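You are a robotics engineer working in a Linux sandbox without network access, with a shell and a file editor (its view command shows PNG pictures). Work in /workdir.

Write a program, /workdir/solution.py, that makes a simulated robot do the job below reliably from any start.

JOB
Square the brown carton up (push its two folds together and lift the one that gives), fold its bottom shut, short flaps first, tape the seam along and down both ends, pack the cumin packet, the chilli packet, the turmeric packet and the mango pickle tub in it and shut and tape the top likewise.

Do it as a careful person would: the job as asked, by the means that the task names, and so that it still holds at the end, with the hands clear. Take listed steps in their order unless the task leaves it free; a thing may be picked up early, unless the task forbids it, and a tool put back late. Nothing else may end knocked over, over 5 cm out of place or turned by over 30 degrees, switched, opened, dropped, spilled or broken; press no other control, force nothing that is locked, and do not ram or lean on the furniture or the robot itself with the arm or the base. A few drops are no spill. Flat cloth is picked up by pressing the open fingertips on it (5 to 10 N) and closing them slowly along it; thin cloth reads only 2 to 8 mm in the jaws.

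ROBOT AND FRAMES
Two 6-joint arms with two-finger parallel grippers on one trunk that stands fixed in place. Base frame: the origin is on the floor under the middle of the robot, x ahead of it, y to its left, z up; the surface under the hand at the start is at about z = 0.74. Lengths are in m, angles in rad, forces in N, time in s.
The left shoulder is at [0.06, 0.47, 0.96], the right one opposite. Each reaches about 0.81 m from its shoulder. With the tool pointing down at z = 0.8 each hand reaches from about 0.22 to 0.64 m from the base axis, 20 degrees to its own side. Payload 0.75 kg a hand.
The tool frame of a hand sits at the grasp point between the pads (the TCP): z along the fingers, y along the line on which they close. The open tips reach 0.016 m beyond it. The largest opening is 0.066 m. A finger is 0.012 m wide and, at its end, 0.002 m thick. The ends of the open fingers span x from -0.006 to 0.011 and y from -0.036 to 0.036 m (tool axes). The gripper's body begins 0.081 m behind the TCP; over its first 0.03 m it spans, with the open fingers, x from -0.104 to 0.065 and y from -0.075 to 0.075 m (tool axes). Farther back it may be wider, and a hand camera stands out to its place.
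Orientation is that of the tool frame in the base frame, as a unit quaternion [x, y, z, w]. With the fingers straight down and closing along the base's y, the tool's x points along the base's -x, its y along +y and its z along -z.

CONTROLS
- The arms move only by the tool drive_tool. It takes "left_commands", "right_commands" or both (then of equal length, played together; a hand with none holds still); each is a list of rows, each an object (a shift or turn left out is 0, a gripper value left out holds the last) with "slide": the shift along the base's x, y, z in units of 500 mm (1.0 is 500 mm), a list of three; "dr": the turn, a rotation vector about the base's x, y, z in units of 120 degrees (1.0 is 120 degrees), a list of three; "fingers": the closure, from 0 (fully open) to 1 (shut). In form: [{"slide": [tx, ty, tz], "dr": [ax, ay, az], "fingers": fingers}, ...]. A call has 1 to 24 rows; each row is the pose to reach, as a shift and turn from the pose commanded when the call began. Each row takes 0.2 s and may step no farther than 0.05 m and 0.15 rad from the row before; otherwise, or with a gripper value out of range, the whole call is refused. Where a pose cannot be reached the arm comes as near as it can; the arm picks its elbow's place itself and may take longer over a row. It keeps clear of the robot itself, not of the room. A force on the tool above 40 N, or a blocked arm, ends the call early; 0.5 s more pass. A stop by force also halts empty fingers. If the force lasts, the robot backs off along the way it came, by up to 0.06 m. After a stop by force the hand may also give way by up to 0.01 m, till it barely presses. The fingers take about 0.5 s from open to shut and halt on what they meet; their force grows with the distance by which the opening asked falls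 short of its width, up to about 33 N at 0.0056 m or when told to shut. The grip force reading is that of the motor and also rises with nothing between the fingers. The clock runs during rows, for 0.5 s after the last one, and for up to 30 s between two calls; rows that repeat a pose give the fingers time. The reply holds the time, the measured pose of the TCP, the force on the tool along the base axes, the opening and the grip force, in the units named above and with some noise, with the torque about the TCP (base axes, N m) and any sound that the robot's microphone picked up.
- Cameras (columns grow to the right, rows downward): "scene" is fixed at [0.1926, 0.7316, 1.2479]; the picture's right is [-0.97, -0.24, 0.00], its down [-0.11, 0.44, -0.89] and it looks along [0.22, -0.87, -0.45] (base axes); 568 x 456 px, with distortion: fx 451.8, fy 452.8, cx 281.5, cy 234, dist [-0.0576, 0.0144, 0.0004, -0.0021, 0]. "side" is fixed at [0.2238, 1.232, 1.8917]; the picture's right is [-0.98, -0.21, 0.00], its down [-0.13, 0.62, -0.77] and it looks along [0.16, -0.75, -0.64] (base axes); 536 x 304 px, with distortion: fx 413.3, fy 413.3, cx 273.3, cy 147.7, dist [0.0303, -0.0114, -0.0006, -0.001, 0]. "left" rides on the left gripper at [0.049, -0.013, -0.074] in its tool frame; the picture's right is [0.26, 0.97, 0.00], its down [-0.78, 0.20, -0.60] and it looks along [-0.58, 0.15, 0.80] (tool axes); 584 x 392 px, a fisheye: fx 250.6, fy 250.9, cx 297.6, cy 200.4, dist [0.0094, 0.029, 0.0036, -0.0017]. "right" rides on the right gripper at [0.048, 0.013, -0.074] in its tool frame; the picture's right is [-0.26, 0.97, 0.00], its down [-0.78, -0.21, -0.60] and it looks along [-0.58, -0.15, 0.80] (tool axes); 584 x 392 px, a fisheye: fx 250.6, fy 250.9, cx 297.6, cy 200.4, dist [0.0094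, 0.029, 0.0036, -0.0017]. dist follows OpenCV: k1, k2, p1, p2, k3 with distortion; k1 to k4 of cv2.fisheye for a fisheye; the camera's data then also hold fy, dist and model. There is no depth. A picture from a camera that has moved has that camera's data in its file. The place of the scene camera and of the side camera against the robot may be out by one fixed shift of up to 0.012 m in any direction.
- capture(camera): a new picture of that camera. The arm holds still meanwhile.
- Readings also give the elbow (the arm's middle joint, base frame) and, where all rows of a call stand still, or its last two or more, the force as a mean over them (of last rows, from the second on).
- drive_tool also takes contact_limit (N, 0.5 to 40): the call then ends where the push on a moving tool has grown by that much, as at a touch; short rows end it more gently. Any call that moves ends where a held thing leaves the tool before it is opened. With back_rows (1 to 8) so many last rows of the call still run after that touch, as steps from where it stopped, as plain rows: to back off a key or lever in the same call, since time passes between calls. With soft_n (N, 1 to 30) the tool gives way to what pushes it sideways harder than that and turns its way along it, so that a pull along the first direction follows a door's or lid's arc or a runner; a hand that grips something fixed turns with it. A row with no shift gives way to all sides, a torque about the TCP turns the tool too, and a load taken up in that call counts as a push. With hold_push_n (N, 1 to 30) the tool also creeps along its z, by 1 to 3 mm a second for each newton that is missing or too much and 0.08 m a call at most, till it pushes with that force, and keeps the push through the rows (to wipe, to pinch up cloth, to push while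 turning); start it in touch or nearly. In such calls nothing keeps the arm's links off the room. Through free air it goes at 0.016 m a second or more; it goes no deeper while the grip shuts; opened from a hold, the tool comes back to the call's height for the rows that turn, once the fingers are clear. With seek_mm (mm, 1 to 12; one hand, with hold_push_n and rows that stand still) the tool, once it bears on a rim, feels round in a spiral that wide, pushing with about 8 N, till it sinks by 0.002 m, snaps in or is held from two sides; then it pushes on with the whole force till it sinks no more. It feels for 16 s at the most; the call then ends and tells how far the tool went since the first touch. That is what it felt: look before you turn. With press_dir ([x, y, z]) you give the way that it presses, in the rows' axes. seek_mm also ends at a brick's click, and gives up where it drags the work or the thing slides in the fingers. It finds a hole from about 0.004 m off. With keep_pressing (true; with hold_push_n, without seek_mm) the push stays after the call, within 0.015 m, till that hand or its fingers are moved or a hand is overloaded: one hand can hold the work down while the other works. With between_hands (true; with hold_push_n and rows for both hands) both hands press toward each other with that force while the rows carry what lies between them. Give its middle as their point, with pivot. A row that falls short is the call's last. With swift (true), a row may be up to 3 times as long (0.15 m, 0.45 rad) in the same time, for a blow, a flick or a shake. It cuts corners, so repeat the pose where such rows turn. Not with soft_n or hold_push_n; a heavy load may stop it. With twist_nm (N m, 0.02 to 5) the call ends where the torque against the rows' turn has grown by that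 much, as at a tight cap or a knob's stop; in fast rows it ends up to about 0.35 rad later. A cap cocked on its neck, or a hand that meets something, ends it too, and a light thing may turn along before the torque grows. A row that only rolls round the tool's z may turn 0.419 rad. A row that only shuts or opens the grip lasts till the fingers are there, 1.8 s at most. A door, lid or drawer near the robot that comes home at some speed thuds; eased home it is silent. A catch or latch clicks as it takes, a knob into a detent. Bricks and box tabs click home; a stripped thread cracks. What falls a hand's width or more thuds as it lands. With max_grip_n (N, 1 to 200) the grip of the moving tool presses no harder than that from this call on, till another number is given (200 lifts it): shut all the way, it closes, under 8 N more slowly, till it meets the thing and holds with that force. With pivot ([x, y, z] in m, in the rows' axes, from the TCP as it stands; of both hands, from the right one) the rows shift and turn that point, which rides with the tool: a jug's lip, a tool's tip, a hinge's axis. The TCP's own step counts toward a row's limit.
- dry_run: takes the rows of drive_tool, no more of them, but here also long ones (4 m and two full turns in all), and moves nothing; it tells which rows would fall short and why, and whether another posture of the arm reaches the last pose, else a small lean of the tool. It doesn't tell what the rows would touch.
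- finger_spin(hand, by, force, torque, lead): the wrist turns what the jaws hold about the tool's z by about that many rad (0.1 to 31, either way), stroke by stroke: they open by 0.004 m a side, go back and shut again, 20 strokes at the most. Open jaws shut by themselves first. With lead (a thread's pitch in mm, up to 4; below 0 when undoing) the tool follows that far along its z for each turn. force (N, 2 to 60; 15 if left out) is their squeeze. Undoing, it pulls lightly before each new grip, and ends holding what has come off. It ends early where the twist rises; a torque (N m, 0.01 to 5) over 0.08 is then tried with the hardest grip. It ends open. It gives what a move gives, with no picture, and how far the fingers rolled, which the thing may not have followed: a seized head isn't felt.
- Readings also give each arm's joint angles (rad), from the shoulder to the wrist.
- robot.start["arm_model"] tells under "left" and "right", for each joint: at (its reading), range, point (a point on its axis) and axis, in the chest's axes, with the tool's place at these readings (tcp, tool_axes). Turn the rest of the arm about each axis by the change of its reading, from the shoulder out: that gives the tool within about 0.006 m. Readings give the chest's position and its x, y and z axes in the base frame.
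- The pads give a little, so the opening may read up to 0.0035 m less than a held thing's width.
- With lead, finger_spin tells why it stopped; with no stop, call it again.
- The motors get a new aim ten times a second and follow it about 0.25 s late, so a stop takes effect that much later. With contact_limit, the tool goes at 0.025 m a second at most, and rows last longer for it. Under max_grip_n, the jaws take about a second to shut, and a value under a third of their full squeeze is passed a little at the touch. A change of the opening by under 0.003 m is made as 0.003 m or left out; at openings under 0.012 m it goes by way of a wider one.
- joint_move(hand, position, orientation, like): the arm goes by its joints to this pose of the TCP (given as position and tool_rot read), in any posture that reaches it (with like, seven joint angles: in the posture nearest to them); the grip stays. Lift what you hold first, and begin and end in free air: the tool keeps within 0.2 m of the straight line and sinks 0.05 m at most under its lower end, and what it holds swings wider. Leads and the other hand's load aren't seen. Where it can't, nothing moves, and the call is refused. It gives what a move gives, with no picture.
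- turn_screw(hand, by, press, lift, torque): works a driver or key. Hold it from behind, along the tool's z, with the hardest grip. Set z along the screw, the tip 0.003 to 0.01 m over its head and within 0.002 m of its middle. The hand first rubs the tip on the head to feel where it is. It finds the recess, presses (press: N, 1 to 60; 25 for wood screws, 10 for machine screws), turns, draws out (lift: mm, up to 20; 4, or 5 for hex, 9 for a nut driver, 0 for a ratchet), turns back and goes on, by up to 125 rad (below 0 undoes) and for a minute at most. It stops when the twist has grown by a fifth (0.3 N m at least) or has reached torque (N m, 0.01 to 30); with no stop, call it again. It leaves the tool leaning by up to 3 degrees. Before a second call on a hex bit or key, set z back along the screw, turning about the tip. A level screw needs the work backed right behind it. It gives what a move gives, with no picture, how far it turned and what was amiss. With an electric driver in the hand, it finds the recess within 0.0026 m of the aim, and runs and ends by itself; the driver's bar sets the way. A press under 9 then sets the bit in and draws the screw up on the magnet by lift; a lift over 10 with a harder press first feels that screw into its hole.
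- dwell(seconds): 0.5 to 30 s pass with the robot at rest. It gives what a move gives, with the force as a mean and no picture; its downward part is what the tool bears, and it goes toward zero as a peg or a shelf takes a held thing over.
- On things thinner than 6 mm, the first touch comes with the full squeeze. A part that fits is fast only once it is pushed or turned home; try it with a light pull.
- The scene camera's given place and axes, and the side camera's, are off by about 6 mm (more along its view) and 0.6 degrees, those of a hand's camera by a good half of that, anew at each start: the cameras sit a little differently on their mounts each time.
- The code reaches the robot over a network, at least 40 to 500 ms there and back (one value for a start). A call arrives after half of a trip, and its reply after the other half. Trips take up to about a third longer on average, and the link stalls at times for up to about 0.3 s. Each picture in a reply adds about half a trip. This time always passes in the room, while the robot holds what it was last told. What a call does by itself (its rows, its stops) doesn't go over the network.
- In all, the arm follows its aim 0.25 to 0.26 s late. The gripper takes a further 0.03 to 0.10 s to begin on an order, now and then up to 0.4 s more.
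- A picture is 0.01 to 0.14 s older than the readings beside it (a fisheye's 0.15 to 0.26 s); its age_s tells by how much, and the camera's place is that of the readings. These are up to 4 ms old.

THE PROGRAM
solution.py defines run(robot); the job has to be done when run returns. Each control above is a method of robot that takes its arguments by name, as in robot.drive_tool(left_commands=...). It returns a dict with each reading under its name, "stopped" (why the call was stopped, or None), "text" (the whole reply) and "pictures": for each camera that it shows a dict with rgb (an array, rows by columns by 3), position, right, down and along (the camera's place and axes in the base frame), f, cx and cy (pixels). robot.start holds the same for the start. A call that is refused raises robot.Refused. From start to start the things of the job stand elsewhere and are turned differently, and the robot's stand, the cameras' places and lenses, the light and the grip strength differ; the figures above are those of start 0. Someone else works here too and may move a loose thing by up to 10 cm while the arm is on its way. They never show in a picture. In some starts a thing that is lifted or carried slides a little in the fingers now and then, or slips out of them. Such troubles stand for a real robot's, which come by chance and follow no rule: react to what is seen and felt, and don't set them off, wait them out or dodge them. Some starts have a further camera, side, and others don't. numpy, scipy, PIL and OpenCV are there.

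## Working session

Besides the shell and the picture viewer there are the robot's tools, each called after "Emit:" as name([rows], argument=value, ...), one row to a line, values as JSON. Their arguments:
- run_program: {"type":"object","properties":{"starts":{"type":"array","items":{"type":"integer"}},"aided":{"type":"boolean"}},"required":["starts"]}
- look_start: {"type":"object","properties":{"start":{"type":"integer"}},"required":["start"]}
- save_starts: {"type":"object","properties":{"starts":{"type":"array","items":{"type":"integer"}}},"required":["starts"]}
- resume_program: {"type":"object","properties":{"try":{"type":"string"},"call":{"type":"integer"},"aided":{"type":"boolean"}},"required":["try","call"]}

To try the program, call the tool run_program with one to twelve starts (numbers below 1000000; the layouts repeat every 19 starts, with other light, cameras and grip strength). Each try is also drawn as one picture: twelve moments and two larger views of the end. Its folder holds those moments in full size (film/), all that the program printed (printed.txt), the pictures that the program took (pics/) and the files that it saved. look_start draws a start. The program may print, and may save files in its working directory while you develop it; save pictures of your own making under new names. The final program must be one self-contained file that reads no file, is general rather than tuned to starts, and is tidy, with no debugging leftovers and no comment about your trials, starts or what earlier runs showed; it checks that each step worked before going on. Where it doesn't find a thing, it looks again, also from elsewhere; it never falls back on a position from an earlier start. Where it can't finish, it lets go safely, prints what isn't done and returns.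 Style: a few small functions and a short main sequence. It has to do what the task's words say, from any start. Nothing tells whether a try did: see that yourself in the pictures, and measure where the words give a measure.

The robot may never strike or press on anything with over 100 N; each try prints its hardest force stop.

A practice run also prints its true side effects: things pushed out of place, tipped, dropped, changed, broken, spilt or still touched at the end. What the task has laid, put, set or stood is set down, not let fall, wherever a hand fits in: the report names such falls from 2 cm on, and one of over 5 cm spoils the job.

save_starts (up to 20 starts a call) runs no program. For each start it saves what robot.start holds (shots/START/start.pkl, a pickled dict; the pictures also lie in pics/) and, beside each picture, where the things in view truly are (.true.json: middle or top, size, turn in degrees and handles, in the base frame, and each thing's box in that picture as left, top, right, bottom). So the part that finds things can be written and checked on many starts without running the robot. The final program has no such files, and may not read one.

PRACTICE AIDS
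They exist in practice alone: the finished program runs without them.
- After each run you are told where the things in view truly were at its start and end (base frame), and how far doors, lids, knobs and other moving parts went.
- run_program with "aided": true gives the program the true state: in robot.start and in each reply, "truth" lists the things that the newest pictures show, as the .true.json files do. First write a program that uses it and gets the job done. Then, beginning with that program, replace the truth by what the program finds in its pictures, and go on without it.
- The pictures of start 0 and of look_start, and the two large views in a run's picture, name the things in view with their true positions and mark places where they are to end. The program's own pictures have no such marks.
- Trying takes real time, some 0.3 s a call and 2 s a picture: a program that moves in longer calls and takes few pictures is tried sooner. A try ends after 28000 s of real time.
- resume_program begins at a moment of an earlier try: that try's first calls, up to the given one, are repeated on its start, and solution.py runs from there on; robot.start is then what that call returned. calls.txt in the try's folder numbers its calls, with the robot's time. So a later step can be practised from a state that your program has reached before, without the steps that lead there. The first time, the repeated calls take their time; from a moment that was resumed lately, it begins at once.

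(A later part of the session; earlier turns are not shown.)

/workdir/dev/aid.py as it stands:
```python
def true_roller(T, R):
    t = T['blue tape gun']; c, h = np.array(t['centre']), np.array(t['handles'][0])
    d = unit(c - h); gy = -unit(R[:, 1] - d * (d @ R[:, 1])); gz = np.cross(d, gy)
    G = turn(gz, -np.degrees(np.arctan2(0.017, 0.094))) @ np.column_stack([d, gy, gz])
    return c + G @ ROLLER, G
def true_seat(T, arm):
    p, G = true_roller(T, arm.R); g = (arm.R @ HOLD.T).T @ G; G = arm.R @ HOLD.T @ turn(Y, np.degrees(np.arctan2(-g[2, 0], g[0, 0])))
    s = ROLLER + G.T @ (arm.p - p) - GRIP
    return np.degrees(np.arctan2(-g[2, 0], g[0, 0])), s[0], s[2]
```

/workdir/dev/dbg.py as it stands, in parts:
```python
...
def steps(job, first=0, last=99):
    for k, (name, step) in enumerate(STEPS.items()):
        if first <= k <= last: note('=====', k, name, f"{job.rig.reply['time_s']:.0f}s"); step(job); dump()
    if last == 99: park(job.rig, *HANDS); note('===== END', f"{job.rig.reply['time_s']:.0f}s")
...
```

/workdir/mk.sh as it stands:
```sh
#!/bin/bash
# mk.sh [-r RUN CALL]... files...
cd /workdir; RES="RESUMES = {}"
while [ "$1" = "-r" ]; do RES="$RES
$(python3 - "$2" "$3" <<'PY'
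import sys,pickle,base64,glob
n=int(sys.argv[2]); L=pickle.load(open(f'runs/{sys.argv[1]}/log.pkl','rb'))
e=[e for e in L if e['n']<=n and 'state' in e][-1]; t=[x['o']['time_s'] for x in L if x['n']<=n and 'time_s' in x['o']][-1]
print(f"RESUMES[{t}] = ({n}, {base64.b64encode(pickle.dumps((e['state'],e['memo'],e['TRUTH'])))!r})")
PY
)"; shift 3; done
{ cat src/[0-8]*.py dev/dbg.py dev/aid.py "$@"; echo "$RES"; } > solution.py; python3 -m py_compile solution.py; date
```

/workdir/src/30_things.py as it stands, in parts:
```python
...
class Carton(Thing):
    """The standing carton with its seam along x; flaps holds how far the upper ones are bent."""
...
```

```bash
cd /workdir; cat > dev/p4.py <<'E'
def trial(job):
    if not job.box.upright: job.box = Carton(job.box.middle, job.box.yaw, True)
    steps(job, 4, 4)
E
./mk.sh -r 062_start212 208 -r 062_start218 210 -r 062_start216 201 dev/p4.py
```

```text
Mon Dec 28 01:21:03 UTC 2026
```

Emit:
resume_program(try="062_start212", call=208, aided=true)

```text
start 212: the program ran to its end; ended at 662 s after 163 calls; force stops 0; side effects: none; picture: runs/064_start212/film.png
truly, at the start (base frame, m): brown carton middle [0.395, 0.065, 0.742], turned -116.0 degrees; cumin packet middle [0.609, 0.124, 0.758], turned -64.0 degrees; brown carton inside top [0.354, 0.084, 0.818], turned -116.0 degrees; chilli packet middle [0.612, 0.04, 0.758], turned -90.0 degrees; turmeric packet middle [0.612, -0.037, 0.758], turned -84.0 degrees; mango pickle tub middle [0.64, -0.13, 0.774], turned 52.0 degrees; brown carton back wall middle [0.329, -0.07, 0.751], turned to 178.0 degrees (shut 90.0, open 0.0); brown carton back top flap middle [0.409, -0.109, 0.751], turned to 0.0 degrees (shut 90.0, open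 0.0); brown carton left bottom flap middle [0.331, 0.129, 0.748], turned to 0.0 degrees (shut 90.0, open 0.0); brown carton front bottom flap middle [0.315, 0.103, 0.742], turned to 0.0 degrees (shut 90.0, open 0.0); brown carton back bottom flap middle [0.249, -0.032, 0.751], turned to 0.0 degrees (shut 90.0, open 0.0); brown carton right bottom flap middle [0.24, -0.06, 0.744], turned to -0.0 degrees (shut 90.0, open 0.0); blue tape gun middle [0.421, -0.26, 0.769], turned 4.0 degrees; brown carton left wall middle [0.408, 0.092, 0.748], turned to 2.0 degrees (shut 90.0, open 0.0); brown carton front top flap middle [0.475, 0.026, 0.742], turned to 0.0 degrees (shut 90.0, open 0.0); brown carton left top flap middle [0.484, 0.055, 0.748], turned to 0.0 degrees (shut 90.0, open 0.0)
truly, at the end (base frame, m): brown carton middle [0.398, -0.004, 0.792], turned -90.0 degrees; cumin packet middle [0.351, 0.068, 0.765], turned -94.0 degrees; brown carton inside top [0.321, -0.004, 0.748], turned -90.0 degrees; chilli packet middle [0.352, -0.069, 0.765], turned -88.0 degrees; turmeric packet middle [0.353, -0.005, 0.762], turned -90.0 degrees; mango pickle tub middle [0.275, -0.007, 0.777], turned -158.0 degrees; brown carton left top flap middle [0.322, 0.1, 0.877], turned to -0.0 degrees (shut 90.0, open 0.0); brown carton back top flap middle [0.244, -0.01, 0.881], turned to -0.2 degrees (shut 90.0, open 0.0); brown carton front top flap middle [0.399, -0.004, 0.881], turned to -1.3 degrees (shut 90.0, open 0.0); brown carton right top flap middle [0.32, -0.114, 0.877], turned to 0.0 degrees (shut 90.0, open 0.0); brown carton left wall middle [0.322, 0.1, 0.792], turned to 87.4 degrees (shut 90.0, open 0.0); brown carton back wall middle [0.244, -0.01, 0.792],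 turned to 92.6 degrees (shut 90.0, open 0.0); brown carton right wall middle [0.32, -0.114, 0.792], turned to 87.4 degrees (shut 90.0, open 0.0); brown carton left bottom flap middle [0.323, 0.061, 0.746], turned to 89.8 degrees (shut 90.0, open 0.0); brown carton back bottom flap middle [0.282, -0.01, 0.742], turned to 90.0 degrees (shut 90.0, open 0.0); brown carton front bottom flap middle [0.36, -0.004, 0.742], turned to 90.1 degrees (shut 90.0, open 0.0)
truly, parts that move: brown carton back wall turns from 90 (shut) to 0 (open) degrees: 178 at the start, 92.6 to 178 on the way, 92.6 at the end; brown carton back top flap turns from 90 (shut) to 0 (open) degrees: 0 at the start, -0.2 to 0 on the way, -0.2 at the end; brown carton left bottom flap turns from 90 (shut) to 0 (open) degrees: 0 at the start, 0 to 89.9 on the way, 89.8 at the end; brown carton front bottom flap turns from 90 (shut) to 0 (open) degrees: 0 at the start, 0 to 90.2 on the way, 90.1 at the end; brown carton back bottom flap turns from 90 (shut) to 0 (open) degrees: 0 at the start, 0 to 90.1 on the way, 90 at the end; brown carton right bottom flap turns from 90 (shut) to 0 (open) degrees: -0 at the start, -0 to 89.9 on the way, 89.8 at the end; brown carton left wall turns from 90 (shut) to 0 (open) degrees: 2 at the start, 2 to 87.4 on the way, 87.4 at the end; brown carton front top flap turns from 90 (shut) to 0 (open) degrees: 0 at the start, -2 to 1.2 on the way, -1.3 at the end
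```

```bash
cd /workdir; r=$(ls -d runs/* | tail -1); grep -v "carton ok" $r/note.txt | sed -E 's/np.float64//g; s/, /,/g' | cut -c1-110 | grep -v "vs expected \[-\?[0-6],-\?[0-6],-\?[0-3]\] err"; grep "draw_near" $r/say.txt | sed -E 's/ C\[.*//'; python3 dev/inbox.py $(basename $r)
```

```text
#208 ===== 4 pack the goods 401s
#222 cumin ok [0.91,0.99] [612,126,26] vs expected [162,126,26] err [3,2,0]   
#222 chilli ok [0.86,0.81] [615,40,0] vs expected [165,40,0] err [3,0,0]   
#222 turmeric ok [0.85,0.9] [616,-34,7] vs expected [166,-34,7] err [4,3,1]   
#222 mango ok [0.9,0.72] [643,-126,0] vs expected [193,-126,0] err [3,4,-52]   
#222 plan_grasp ((3.690049963818918),'left',(0.016,0,32,-12,-10))
#250 is_packed True
#253 plan_grasp ((23.20943199793715),'left',(0.016,0,39,-12,-10))
#253 plan_grasp ((4.0513211689780695),'left',(0,310,46,0,0))
#253 plan_grasp (inf,'right',(0,0,18,0,0))
#253 plan_grasp ((1.4034935857340098),'right',(0.016,0,25,0,0))
#253 plan_grasp ((15.207260857178984),'right',(0.016,0,25,0,0))
#253 plan_grasp ((62.49376516121869),'right',(0.016,0,25,0,0))
#253 plan_grasp ((60.97951070053031),'right',(0.016,0,25,0,0))
#253 plan_grasp ((60.93084596865211),'right',(0.016,0,25,0,0))
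#253 plan_grasp ((61.167347851104715),'right',(0.016,0,25,0,0))
#253 plan_grasp ((62.50768220956649),'right',(0.016,0,25,0,0))
#253 plan_grasp ((74.60461376749593),'right',(0.016,0,25,0,0))
#253 plan_grasp ((60.44713317369824),'left',(0.016,0,25,0,0))
#253 plan_grasp ((55.45246494875587),'left',(0.016,0,25,0,0))
#253 plan_grasp ((53.60000225153093),'left',(0.016,0,25,0,0))
#253 plan_grasp ((52.19987127213662),'left',(0.016,0,25,0,0))
#253 plan_grasp ((50.8177826637832),'left',(0.016,0,25,0,0))
#253 plan_grasp ((49.45379469708388),'left',(0.016,0,25,0,0))
#253 plan_grasp ((17.513347386821902),'left',(0.016,0,25,0,0))
#253 plan_grasp ((3.0125201448743146),'left',(0.016,0,25,0,0))
#253 plan_grasp ((0.21818138807525816),'left',(0.016,0,25,0,0))
#253 plan_grasp ((0.21576059197887695),'left',(0.016,0,25,0,0))
#253 plan_grasp ((0.21263786631515244),'left',(0.016,0,25,0,0))
#253 plan_grasp ((0.20633958486110934),'right',(0.016,0,25,0,0))
#253 plan_grasp ((13.058412402995842),'right',(0.016,0,25,0,0))
#253 plan_grasp ((19.96033330353084),'right',(0.016,0,25,0,0))
#253 plan_grasp ((19.96037780048213),'right',(0.016,0,25,0,0))
#253 plan_grasp ((20.128600468223798),'right',(0.016,0,25,0,0))
#253 plan_grasp ((22.175288420802058),'right',(0.016,0,25,0,0))
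#253 plan_grasp ((32.5892054576564),'right',(0.016,0,25,0,0))
#253 plan_grasp (inf,'left',(0.016,0,25,0,0))
#253 plan_grasp ((34.90575917970963),'left',(0.016,0,25,0,0))
#253 plan_grasp ((22.810170504628),'left',(0.016,0,25,0,0))
#253 plan_grasp ((20.242383178770325),'left',(0.016,0,25,0,0))
#253 plan_grasp ((19.96224710574756),'left',(0.016,0,25,0,0))
#253 plan_grasp ((19.962322017708978),'left',(0.016,0,25,0,0))
#253 plan_grasp ((19.96176862048875),'left',(0.016,0,25,0,0))
#253 plan_grasp ((17.646808364763622),'left',(0.016,0,25,0,0))
#253 plan_grasp ((0.20681886122004223),'left',(0.016,0,25,0,0))
#253 plan_grasp ((0.20444645918901028),'left',(0.016,0,25,0,0))
#253 plan_grasp ((0.2013897580135776),'left',(0.016,0,25,0,0))
#253 plan_grasp ((0.19756730336244155),'left',(0.016,0,25,0,0))
#253 plan_grasp ((0.19403426262146084),'right',(0.016,0,25,0,0))
#253 plan_grasp ((0.5935540185914923),'right',(0.016,0,25,0,0))
#253 plan_grasp ((0.4820167427560468),'right',(0.016,0,25,0,0))
#253 plan_grasp ((6.548959494902531),'right',(0.016,0,25,0,0))
#253 plan_grasp ((11.094023748656378),'right',(0.016,0,25,0,0))
#253 plan_grasp ((19.74285239379742),'right',(0.016,0,25,0,0))
#253 plan_grasp (inf,'left',(0.016,0,25,0,0))
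#253 plan_grasp (inf,'left',(0.016,0,25,0,0))
#253 plan_grasp (inf,'left',(0.016,0,25,0,0))
#253 plan_grasp ((12.851298083124288),'left',(0.016,0,25,0,0))
#253 plan_grasp ((2.618775207990168),'left',(0.016,0,25,0,0))
#253 plan_grasp ((0.4449290473070624),'left',(0.016,0,25,0,0))
#253 plan_grasp ((0.1985680812361004),'left',(0.016,0,25,0,0))
#253 plan_grasp ((0.19778106947694474),'left',(0.016,0,25,0,0))
#253 plan_grasp ((0.19631514810904063),'left',(0.016,0,25,0,0))
#253 plan_grasp ((0.19418595434877373),'left',(0.016,0,25,0,0))
#253 plan_grasp ((0.19137389099422736),'left',(0.016,0,25,0,0))
#253 plan_grasp ((0.18783198702364667),'left',(0.016,0,25,0,0))
#253 plan_grasp ((0.1834885374831919),'left',(0.016,0,25,0,0))
#253 plan_grasp ((0.18215850149605187),'right',(0.016,0,25,0,0))
#253 plan_grasp ((0.18395492013581116),'right',(0.016,0,25,0,0))
#253 plan_grasp ((6.862523254545874),'right',(0.016,0,25,0,0))
#253 plan_grasp ((11.89727324132931),'right',(0.016,0,25,0,0))
#253 plan_grasp ((24.137599690124706),'right',(0.016,0,25,0,0))
#253 plan_grasp (inf,'left',(0.016,0,25,0,0))
#253 plan_grasp (inf,'left',(0.016,0,25,0,0))
#253 plan_grasp (inf,'left',(0.016,0,25,0,0))
#253 plan_grasp (inf,'left',(0.016,0,25,0,0))
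#253 plan_grasp (inf,'left',(0.016,0,25,0,0))
#253 plan_grasp ((12.287220609732861),'left',(0.016,0,25,0,0))
#253 plan_grasp ((2.6779958501732555),'left',(0.016,0,25,0,0))
#253 plan_grasp ((0.49856899255608167),'left',(0.016,0,25,0,0))
#253 plan_grasp ((0.18612220518591574),'left',(0.016,0,25,0,0))
#253 plan_grasp ((0.1844690418858798),'left',(0.016,0,25,0,0))
#253 plan_grasp ((0.18208197756455197),'left',(0.016,0,25,0,0))
#253 plan_grasp ((0.17896362672277555),'left',(0.016,0,25,0,0))
#253 plan_grasp ((0.17508369271354074),'left',(0.016,0,25,0,0))
#253 plan_grasp ((0.17038647734141796),'left',(0.016,0,25,0,0))
#266 plan_grasp ((0.18825159659075313),'left',(0.016,0,25,0,0))
#294 is_packed True
#297 plan_grasp ((32.92975565963969),'right',(0.016,0,39,12,10))
#297 plan_grasp (inf,'left',(0,0,18,0,0))
#297 plan_grasp ((9.187583960329325),'right',(0,20,46,0,0))
#297 plan_grasp ((102.99775086741809),'right',(0.016,0,25,0,0))
#297 plan_grasp ((61.37883684768962),'right',(0.016,0,25,0,0))
#297 plan_grasp ((22.254961582527418),'right',(0.016,0,25,0,0))
#297 plan_grasp ((12.65671878572428),'right',(0.016,0,25,0,0))
#297 plan_grasp ((14.390756502274375),'right',(0.016,0,25,0,0))
#297 plan_grasp ((37.921027274874774),'right',(0.016,0,25,0,0))
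#297 plan_grasp ((85.49660797479811),'right',(0.016,0,25,0,0))
#297 plan_grasp ((85.36672267141788),'right',(0.016,0,25,0,0))
#297 plan_grasp ((85.2363351544184),'right',(0.016,0,25,0,0))
#297 plan_grasp ((85.23818583938152),'right',(0.016,0,25,0,0))
#297 plan_grasp ((87.15844032203529),'right',(0.016,0,25,0,0))
#297 plan_grasp ((98.01507019164714),'right',(0.016,0,25,0,0))
#297 plan_grasp ((90.5050420029693),'left',(0.016,0,25,0,0))
#297 plan_grasp ((85.36471385251764),'left',(0.016,0,25,0,0))
#297 plan_grasp ((84.49874939199098),'left',(0.016,0,25,0,0))
#297 plan_grasp ((73.80497907511301),'left',(0.016,0,25,0,0))
#297 plan_grasp ((63.83621858319027),'left',(0.016,0,25,0,0))
#297 plan_grasp ((46.521358151439145),'left',(0.016,0,25,0,0))
#297 plan_grasp ((13.647164293766942),'left',(0.016,0,25,0,0))
#297 plan_grasp ((102.98208363852443),'right',(0.016,0,25,0,0))
#297 plan_grasp ((61.36390135197734),'right',(0.016,0,25,0,0))
#297 plan_grasp ((23.785118882828478),'right',(0.016,0,25,0,0))
#297 plan_grasp ((2.2665425603526557),'right',(0.016,0,25,0,0))
#297 plan_grasp ((1.3156790165731664),'right',(0.016,0,25,0,0))
#297 plan_grasp ((19.937336601749024),'right',(0.016,0,25,0,0))
#297 plan_grasp ((19.938656010060015),'right',(0.016,0,25,0,0))
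#297 plan_grasp ((19.93931513475045),'right',(0.016,0,25,0,0))
#297 plan_grasp ((20.001617798368276),'right',(0.016,0,25,0,0))
#297 plan_grasp ((21.50835409588214),'right',(0.016,0,25,0,0))
#297 plan_grasp ((29.860717523293886),'right',(0.016,0,25,0,0))
#297 plan_grasp (inf,'left',(0.016,0,25,0,0))
#297 plan_grasp ((39.35786168838313),'left',(0.016,0,25,0,0))
#297 plan_grasp ((24.158844775647154),'left',(0.016,0,25,0,0))
#297 plan_grasp ((20.503478264381297),'left',(0.016,0,25,0,0))
#297 plan_grasp ((19.98172828972917),'left',(0.016,0,25,0,0))
#297 plan_grasp ((19.982276444619796),'left',(0.016,0,25,0,0))
#297 plan_grasp ((19.98220813161011),'left',(0.016,0,25,0,0))
#297 plan_grasp ((4.479390137399335),'left',(0.016,0,25,0,0))
#297 plan_grasp ((102.9677564229492),'right',(0.016,0,25,0,0))
#297 plan_grasp ((61.3500739055951),'right',(0.016,0,25,0,0))
#297 plan_grasp ((25.368430724883048),'right',(0.016,0,25,0,0))
#297 plan_grasp ((2.7389153884912685),'right',(0.016,0,25,0,0))
#297 plan_grasp ((0.31035300754986245),'right',(0.016,0,25,0,0))
#297 plan_grasp ((3.677956902065338),'right',(0.016,0,25,0,0))
#297 plan_grasp ((3.6532165508247654),'right',(0.016,0,25,0,0))
#297 plan_grasp ((3.681230684786046),'right',(0.016,0,25,0,0))
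#297 plan_grasp ((4.9812968922147896),'right',(0.016,0,25,0,0))
#297 plan_grasp ((11.998042719442553),'right',(0.016,0,25,0,0))
#297 plan_grasp (inf,'left',(0.016,0,25,0,0))
#297 plan_grasp (inf,'left',(0.016,0,25,0,0))
#297 plan_grasp (inf,'left',(0.016,0,25,0,0))
#297 plan_grasp ((19.907373688573067),'left',(0.016,0,25,0,0))
#297 plan_grasp ((7.033348031914152),'left',(0.016,0,25,0,0))
#297 plan_grasp ((3.928796742194213),'left',(0.016,0,25,0,0))
#297 plan_grasp ((1.6568620109524659),'left',(0.016,0,25,0,0))
#297 plan_grasp ((0.574732697534296),'left',(0.016,0,25,0,0))
#297 plan_grasp ((0.3907028430492909),'left',(0.016,0,25,0,0))
#297 plan_grasp ((67.22329346895849),'right',(0.016,0,25,0,0))
#297 plan_grasp ((61.33731665655456),'right',(0.016,0,25,0,0))
#297 plan_grasp ((27.004876539615836),'right',(0.016,0,25,0,0))
#297 plan_grasp ((3.260530065494266),'right',(0.016,0,25,0,0))
#297 plan_grasp ((0.15898582151347046),'right',(0.016,0,25,0,0))
#297 plan_grasp ((0.16155241201524395),'right',(0.016,0,25,0,0))
#297 plan_grasp ((0.25866057730552233),'right',(0.016,0,25,0,0))
#297 plan_grasp ((1.6238246129091014),'right',(0.016,0,25,0,0))
#297 plan_grasp ((8.360774297619018),'right',(0.016,0,25,0,0))
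#297 plan_grasp (inf,'left',(0.016,0,25,0,0))
#297 plan_grasp (inf,'left',(0.016,0,25,0,0))
#297 plan_grasp (inf,'left',(0.016,0,25,0,0))
#297 plan_grasp (inf,'left',(0.016,0,25,0,0))
#297 plan_grasp (inf,'left',(0.016,0,25,0,0))
#297 plan_grasp ((15.773984321655867),'left',(0.016,0,25,0,0))
#297 plan_grasp ((3.7939117866581475),'left',(0.016,0,25,0,0))
#297 plan_grasp ((0.7482864078335494),'left',(0.016,0,25,0,0))
#297 plan_grasp ((0.20681540961967781),'left',(0.016,0,25,0,0))
#297 plan_grasp ((0.20578304110210657),'left',(0.016,0,25,0,0))
#310 turmeric ok [0.91,0.89] [543,-102,5] vs expected [-7,-4,-1] err [1,-1,-1]   
#310 plan_grasp ((0.1693257157928829),'right',(0.016,0,25,0,0))
#332 is_packed True
#335 plan_grasp ((13.937341815721746),'right',(0.004,30,25,0,0))
#335 plan_grasp (inf,'left',(0,0,18,0,0))
#335 plan_grasp ((1.1930420728808477),'right',(0,30,32,0,0))
#335 plan_grasp ((47.75473952208963),'right',(0.004,0,25,0,0))
#335 plan_grasp ((47.73924337295941),'right',(0.004,40,25,0,0))
#335 plan_grasp ((47.707821049142325),'right',(0.004,10,25,0,0))
#335 plan_grasp ((47.69932572733606),'right',(0.004,40,25,0,0))
#335 plan_grasp ((26.468204037271516),'right',(0.004,280,25,0,0))
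#335 plan_grasp ((4.193714935085191),'right',(0.004,90,25,0,0))
#335 plan_grasp ((0.30264948090524957),'right',(0.004,90,25,0,0))
#335 plan_grasp ((0.11584437274863657),'right',(0.004,50,25,0,0))
#335 plan_grasp ((0.09988684421804571),'right',(0.004,50,25,0,0))
#335 plan_grasp ((0.23652629822669013),'right',(0.004,80,25,0,0))
#335 plan_grasp ((0.2921022162143828),'right',(0.004,100,25,0,0))
#335 plan_grasp ((0.3104503998807796),'right',(0.004,110,25,0,0))
#335 plan_grasp ((0.34037158093061554),'right',(0.004,100,25,0,0))
#335 plan_grasp ((0.6475257309324302),'right',(0.004,100,25,0,0))
#335 plan_grasp ((0.9876431728712467),'right',(0.004,90,25,0,0))
#335 plan_grasp ((2.6459266760555815),'right',(0.004,90,25,0,0))
#335 plan_grasp ((2.3960461973620535),'left',(0.004,270,25,0,0))
#335 plan_grasp ((0.7295723900260194),'left',(0.004,270,25,0,0))
#335 plan_grasp ((0.4279298187761522),'left',(0.004,270,25,0,0))
#335 plan_grasp ((47.69340768788309),'right',(0.004,30,25,0,0))
#335 plan_grasp ((47.66201086988377),'right',(0.004,30,25,0,0))
#335 plan_grasp ((47.61160116916624),'right',(0.004,20,25,0,0))
#335 plan_grasp ((47.62242673096078),'right',(0.004,30,25,0,0))
#335 plan_grasp ((26.459955611453466),'right',(0.004,280,25,0,0))
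#335 plan_grasp ((4.852754115034709),'right',(0.004,90,25,0,0))
#335 plan_grasp ((0.29910797920602217),'right',(0.004,90,25,0,0))
#335 plan_grasp ((0.147372064277086),'right',(0.004,50,25,0,0))
#335 plan_grasp ((0.03706938457392683),'right',(0.004,40,25,0,0))
#335 plan_grasp ((0.08946262868744084),'right',(0.004,50,25,0,0))
#335 plan_grasp ((0.13380807786813323),'right',(0.004,60,25,0,0))
#335 plan_grasp ((0.17066143104966025),'right',(0.004,70,25,0,0))
#335 plan_grasp ((0.20127675914633386),'right',(0.004,80,25,0,0))
#335 plan_grasp ((0.19511026034698148),'right',(0.004,80,25,0,0))
#335 plan_grasp ((0.984077031454947),'right',(0.004,80,25,0,0))
#335 plan_grasp ((2.7956993070740834),'right',(0.004,70,25,0,0))
#335 plan_grasp ((2.6501001933945005),'left',(0.004,290,25,0,0))
#335 plan_grasp ((0.8755976899084235),'left',(0.004,280,25,0,0))
#335 plan_grasp ((0.18453999124690934),'left',(0.004,280,25,0,0))
#335 plan_grasp ((47.59978843592194),'right',(0.004,20,25,0,0))
#335 plan_grasp ((47.58525795228956),'right',(0.004,20,25,0,0))
#335 plan_grasp ((47.60221686408864),'right',(0.004,20,25,0,0))
#335 plan_grasp ((37.70835000127279),'right',(0.004,250,25,0,0))
#335 plan_grasp ((26.507854210938042),'right',(0.004,80,25,0,0))
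#335 plan_grasp ((5.355464564043592),'right',(0.004,90,25,0,0))
#335 plan_grasp ((0.29531026687148954),'right',(0.004,90,25,0,0))
#335 plan_grasp ((0.17169206178859497),'right',(0.004,60,25,0,0))
#335 plan_grasp ((0.023604476988405777),'right',(0.004,30,25,0,0))
#335 plan_grasp ((0.031083081853814778),'right',(0.004,40,25,0,0))
#335 plan_grasp ((0.020370031427992312),'right',(0.004,40,25,0,0))
#335 plan_grasp ((0.010552598365641788),'right',(0.004,40,25,0,0))
#335 plan_grasp ((0.001788316331754612),'right',(0.004,40,25,0,0))
#335 plan_grasp ((0.006027542996397848),'right',(0.004,40,25,0,0))
#335 plan_grasp ((0.39169654053833974),'right',(0.004,40,25,0,0))
#335 plan_grasp ((2.40292786572546),'right',(0.004,40,25,0,0))
#335 plan_grasp ((2.541411593227794),'left',(0.004,310,25,0,0))
#335 plan_grasp ((0.44976096916005215),'left',(0.004,320,25,0,0))
#335 plan_grasp ((0.01390737787932167),'left',(0.004,320,25,0,0))
#335 plan_grasp ((29.720709645849578),'right',(0.004,150,25,0,0))
#335 plan_grasp ((47.58755915559754),'right',(0.004,20,25,0,0))
#335 plan_grasp ((47.59456989736326),'right',(0.004,20,25,0,0))
#335 plan_grasp ((19.127216992521067),'right',(0.004,40,25,0,0))
#335 plan_grasp ((6.9457889071595655),'right',(0.004,60,25,0,0))
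#335 plan_grasp ((1.812708692287408),'right',(0.004,70,25,0,0))
#335 plan_grasp ((0.2599658667505433),'right',(0.004,80,25,0,0))
#335 plan_grasp ((0.11913944519993605),'right',(0.004,50,25,0,0))
#335 plan_grasp ((0.0154852493695748),'right',(0.004,30,25,0,0))
#335 plan_grasp ((0.024864587841890322),'right',(0.004,30,25,0,0))
#335 plan_grasp ((0.02618503698917531),'right',(0.004,40,25,0,0))
#335 plan_grasp ((0.01676903785413663),'right',(0.004,40,25,0,0))
#335 plan_grasp ((0.008234664259145512),'right',(0.004,40,25,0,0))
#335 plan_grasp ((0.5100630879317805),'right',(0.004,40,25,0,0))
#335 plan_grasp ((2.545653061604697),'right',(0.004,40,25,0,0))
#335 plan_grasp ((9.499173179193903),'right',(0.004,40,25,0,0))
#335 plan_grasp ((10.085114066049174),'left',(0.004,320,25,0,0))
#335 plan_grasp ((2.668015881100007),'left',(0.004,320,25,0,0))
#335 plan_grasp ((0.5620904445623983),'left',(0.004,320,25,0,0))
#348 mango ok [0.91,0.7] [551,-139,0] vs expected [1,-8,-1] err [4,-2,-52]   
#348 plan_grasp ((0.023970395664789503),'right',(0.004,30,25,0,0))
#371 is_packed True
#258 481s draw_near L[607,48,808] e[0,-1,4] 1d F[-15,9,3] o23
#259 482s draw_near L[607,48,793] e[0,-1,-2] 0d F[-10,7,10] o23
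#260 484s draw_near L[547,123,796] e[0,-1,-3] 0d F[10,-8,2] o23
#261 486s draw_near L[547,123,821] e[-1,0,-6] 1d F[0,1,-6] o23
#302 547s draw_near R[609,-40,808] e[1,-1,1] 0d F[-14,-12,4] o23
#303 549s draw_near R[609,-40,793] e[2,0,4] 1d F[-6,-7,11] o23
#304 551s draw_near R[546,-100,796] e[0,1,2] 1d F[10,10,4] o23
#305 552s draw_near R[546,-100,821] e[-2,-2,-4] 0d F[-1,0,-6] o23
#343 614s draw_near R[545,-134,801] e[5,-4,1] 1d F[6,6,4] o51
start212
  #250  box[314, 6] cum(74,30,25,-4)
  #294  box[319, -8] cum(76,29,25,-4) chi(-58,32,25,3)
  #332  box[321, -7] cum(75,30,25,-4) chi(-62,31,25,2) tur(2,32,22,0)
  #371  box[321, -7] cum(75,30,25,-4) chi(-62,31,25,2) tur(2,32,22,0) man(-0,-46,37,-68)
```

```bash
cd /workdir && ls && cat mk.sh l.sh && cat dev/dbg.py && cat dev/x3.py && wc -l src/*.py
```

```text
__pycache__
dev
fk.sh
l.sh
mk.sh
pics
runs
shots
solution.py
src
start0
tmp
v.sh
#!/bin/bash
# mk.sh [-r RUN CALL]... files...
cd /workdir; RES="RESUMES = {}"
while [ "$1" = "-r" ]; do RES="$RES
$(python3 - "$2" "$3" <<'PY'
import sys,pickle,base64,glob
n=int(sys.argv[2]); L=pickle.load(open(f'runs/{sys.argv[1]}/log.pkl','rb'))
e=[e for e in L if e['n']<=n and 'state' in e][-1]; t=[x['o']['time_s'] for x in L if x['n']<=n and 'time_s' in x['o']][-1]
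print(f"RESUMES[{t}] = ({n}, {base64.b64encode(pickle.dumps((e['state'],e['memo'],e['TRUTH'])))!r})")
PY
)"; shift 3; done
{ cat src/[0-8]*.py dev/dbg.py dev/aid.py "$@"; echo "$RES"; } > solution.py; python3 -m py_compile solution.py; date
#!/bin/bash
# l.sh [run] [n] : compact log
cd /workdir; date; for r in $(ls -d runs/${1:-$(ls runs | tail -1 | cut -c1-3)}*); do echo $r; cat $r/note.txt 2>/dev/null; [ "${2:-40}" != 0 ] && tail -n ${2:-40} $r/say.txt | sed -E 's/([LR]) \[[^]]*\]/\1/g; s/; the commanded pose is now the measured one//' | cut -c1-220; done; true
# ---- development logging (never part of the final program)
import pickle, traceback, sys, base64
def say(*a):
    with open('say.txt', 'a') as f: print(*a, file=f)
def note(*a):
    say(*a)
    with open("note.txt", "a") as f: print(f'#{NCALL[0]}', *a, file=f)
def r3(x, n=3): return np.round(np.asarray(x, float), n).tolist()
def ri(x): return str(np.int32(np.round(x)).tolist()).replace(' ', '')
RIG = []; JOB = []; LOG = []; TRUTH = {}; NCALL = [0]; MEMO = {}
def _note(o):
    for t in o.get('truth') or []: TRUTH[t['name'].replace('brown carton ', '')] = dict(t, n=NCALL[0])
def flaps(): return ' '.join(f"{''.join(w[0] for w in k.split()[:2])}={v['now']:.0f}" for k, v in sorted(TRUTH.items()) if 'now' in v and v['n'] >= NCALL[0] - 1 and abs(v['now']) > 3.5 and abs(v['now'] - 90) > 3.5 and k not in ('back wall', 'right wall'))
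def tline():
    c = TRUTH.get('brown carton')
    return f"C{ri(np.array(c['centre']) * 1000)} {c['yaw']:.0f} {c.get('tilt')} " + flaps() if c else ''
class Spy:
    def __init__(s, robot): s.r = robot; s.start = robot.start; s.Refused = robot.Refused; _note(robot.start)
    def __getattr__(s, name):
        def call(**kw):
            o = getattr(s.r, name)(**kw); NCALL[0] += 1; _note(o)
            LOG.append(dict(n=NCALL[0], name=name, kw=kw, o={k: v for k, v in o.items() if k not in ('pictures', 'truth')}, pic=(o.get('pictures') or {}).get(kw.get('camera')), cam=kw.get('camera'), bias=RIG[0].bias, TRUTH=dict(TRUTH)))
            return o
        return call
_follow = Rig.follow
def _logged(s, paths, fingers={}, free=True, **options):
    aims = {h: v[-1] for h, v in paths.items()}; n0 = len(s.heard); fr = sys._getframe(1)
    while fr.f_code.co_name in ('move', 'go', 'travel', 'roll', 'f2'): fr = fr.f_back
    try: _follow(s, paths, fingers, free, **options)
    finally:
        line = f"#{NCALL[0]} {s.reply['time_s']:.0f}s {fr.f_code.co_name}"
        for h, (p, R, *_) in aims.items():
            a = s.arm[h]; line += f" {h[0].upper()}{ri(p * 1000)} e{ri((a.p - p) * 1000)} {np.degrees(np.linalg.norm(rotvec(a.R @ R.T))):.0f}d F{ri(a.force)} o{a.opening*1000:.0f}"
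        _state(s); say(line, tline(), s.heard[n0:], s.reply['stopped'] or '')
        if s.heard[n0:] or s.reply['stopped']: note(fr.f_code.co_name, s.heard[n0:], s.reply['stopped'] or '')
Rig.follow = _logged
def _state(rig):
    if not LOG: return
    LOG[-1]['state'] = {h: dict(a.__dict__) for h, a in rig.arm.items()}; MEMO['bias'] = rig.bias, rig.certainty; MEMO['whites'] = rig.whites
    MEMO['job'] = {k: (type(v).__name__, v.__dict__) for k, v in JOB[0].__dict__.items() if isinstance(v, Thing)}
    LOG[-1]['memo'] = pickle.dumps(MEMO)
def true_pose(th):
    get = lambda k: TRUTH[k] if k in TRUTH and TRUTH[k]['n'] >= NCALL[0] - 1 else None
    if isinstance(th, LyingCarton):
        t = get('brown carton'); return t and [*t['centre'][:2], t['yaw'] + 90]
    if isinstance(th, Carton):
        f, b, t = get('brown carton'), get('back wall'), get('inside')
        if f and b: return [*(np.array(f['centre']) + b['centre'])[:2] / 2, f['yaw']]
        return t and [*t['top'][:2], t['yaw']]
    t = get('blue tape gun' if th.name == 'tape gun' else th.name)
    return t and [*t['centre'][:2], t['yaw'] + 90 * ('packet' in th.name)]
SC = []; _rough, _fit, _rec = rough_pose, fit, recognise
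def rough_pose(*a): o = _rough(*a); SC.append(o[0]); return o
def fit(*a, **k):
    o = _fit(*a, **k); SC.append(o[1])
    if k.get('learn'): note('calibrated', r3(o[0]), r3(o[1], 2), *[ri(RIG[0].bias[BIAS[h]] * np.repeat([1000, 57.3, 57.3, 57.3], 3)) for h in HANDS])
    return o
def recognise(rig, th, cams, *a, **k):
    SC.clear(); m0, y0 = th.middle, th.yaw; ok = _rec(rig, th, cams, *a, **k); t = true_pose(th); _state(rig)
    note(th.name.split()[0], 'ok' if ok else 'NOT FOUND', r3(SC, 2), ri([*th.middle[:2] * 1000, th.yaw]), 'vs expected', ri([*(th.middle - m0)[:2] * 1000, (th.yaw - y0 + 90) % 180 - 90]),
         'err ' + ri([*(th.middle[:2] - t[:2]) * 1000, (th.yaw - t[2] + 90) % 180 - 90]) if t else '', ri(th.flaps) if hasattr(th, 'flaps') else '', ri(th.corner) if hasattr(th, 'corner') else '', flaps() if th.name == 'carton' else '')
    return ok
def _wrap(name):
    f = globals()[name]
    def g(*a, **k): o = f(*a, **k); note(name, o); return o
    globals()[name] = g
for _n in ('is_packed', 'seam_is_taped', 'ends_are_taped', 'plan_grasp'): _wrap(_n)
def steps(job, first=0, last=99):
    for k, (name, step) in enumerate(STEPS.items()):
        if first <= k <= last: note('=====', k, name, f"{job.rig.reply['time_s']:.0f}s"); step(job); dump()
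    if last == 99: park(job.rig, *HANDS); note('===== END', f"{job.rig.reply['time_s']:.0f}s")
def dump(): pickle.dump(LOG, open('log.pkl', 'wb'))
def run(robot):
    RESUME = RESUMES and robot.start.get('time_s', 1) > 0 and RESUMES[min(RESUMES, key=lambda t: abs(t - robot.start['time_s']))]
    if RESUME: NCALL[0] = RESUME[0]
    rig = Rig(Spy(robot)); RIG.append(rig); job = Job(rig); JOB.append(job)
    if RESUME:
        st, memo, truth = pickle.loads(base64.b64decode(RESUME[1]))
        MEMO.update(pickle.loads(memo))
        for k, v in truth.items(): TRUTH.setdefault(k, v)
        for h, d in st.items(): rig.arm[h].__dict__.update(d)
        rig.bias, rig.certainty = MEMO['bias']; rig.whites = MEMO.get('whites', rig.whites)
        for k, (cls, d) in MEMO['job'].items(): o = object.__new__(globals()[cls]); o.__dict__.update(d); setattr(job, k, o)
        if 'left_position' in robot.start: rig.take(robot.start)
    try: trial(job)
    except Exception as e: note('EXC', repr(e), [f.name for f in traceback.extract_tb(e.__traceback__)][2:]); print(repr(e))
    dump()
_sight = sight_gun
def sight_gun(rig, gun):
    SC.clear(); ok = _sight(rig, gun); _state(rig); t = ''
    if TRUTH.get('blue tape gun', {}).get('n', -1) >= NCALL[0] - 1:
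        d, a, b = true_seat(TRUTH, rig.arm['right']); tip = gun.hold.T @ (ROLLER - gun.grip) - (turn(Y, -d) @ HOLD).T @ (ROLLER - GRIP - [a, 0, b])
        t = f"true {ri([d, a * 1000, b * 1000])} roller err {ri(gun.hold @ tip * 1000)}"
    note('SIGHT', r3(max(SC), 2), 'seen', ri([np.degrees(rotvec(HOLD @ gun.hold.T)[1]), *(gun.grip - GRIP)[::2] * 1000]), t)
    return ok
def trial(job): steps(job)
_ts = tape_shows; TS = []
def tape_shows(*a): o = _ts(*a); TS.append(o); return o
def _w(name):
    f = globals()[name]
    def g(*a): TS.clear(); o = f(*a); note('  contrast', r3(TS, 2)); return o
    globals()[name] = g
_w('seam_is_taped'); _w('ends_are_taped')
  374 src/10_motion.py
  165 src/20_camera.py
  276 src/30_things.py
  114 src/40_squaring.py
  105 src/50_closing.py
  165 src/60_taping.py
  193 src/70_packing.py
  120 src/80_job.py
 1512 total
```

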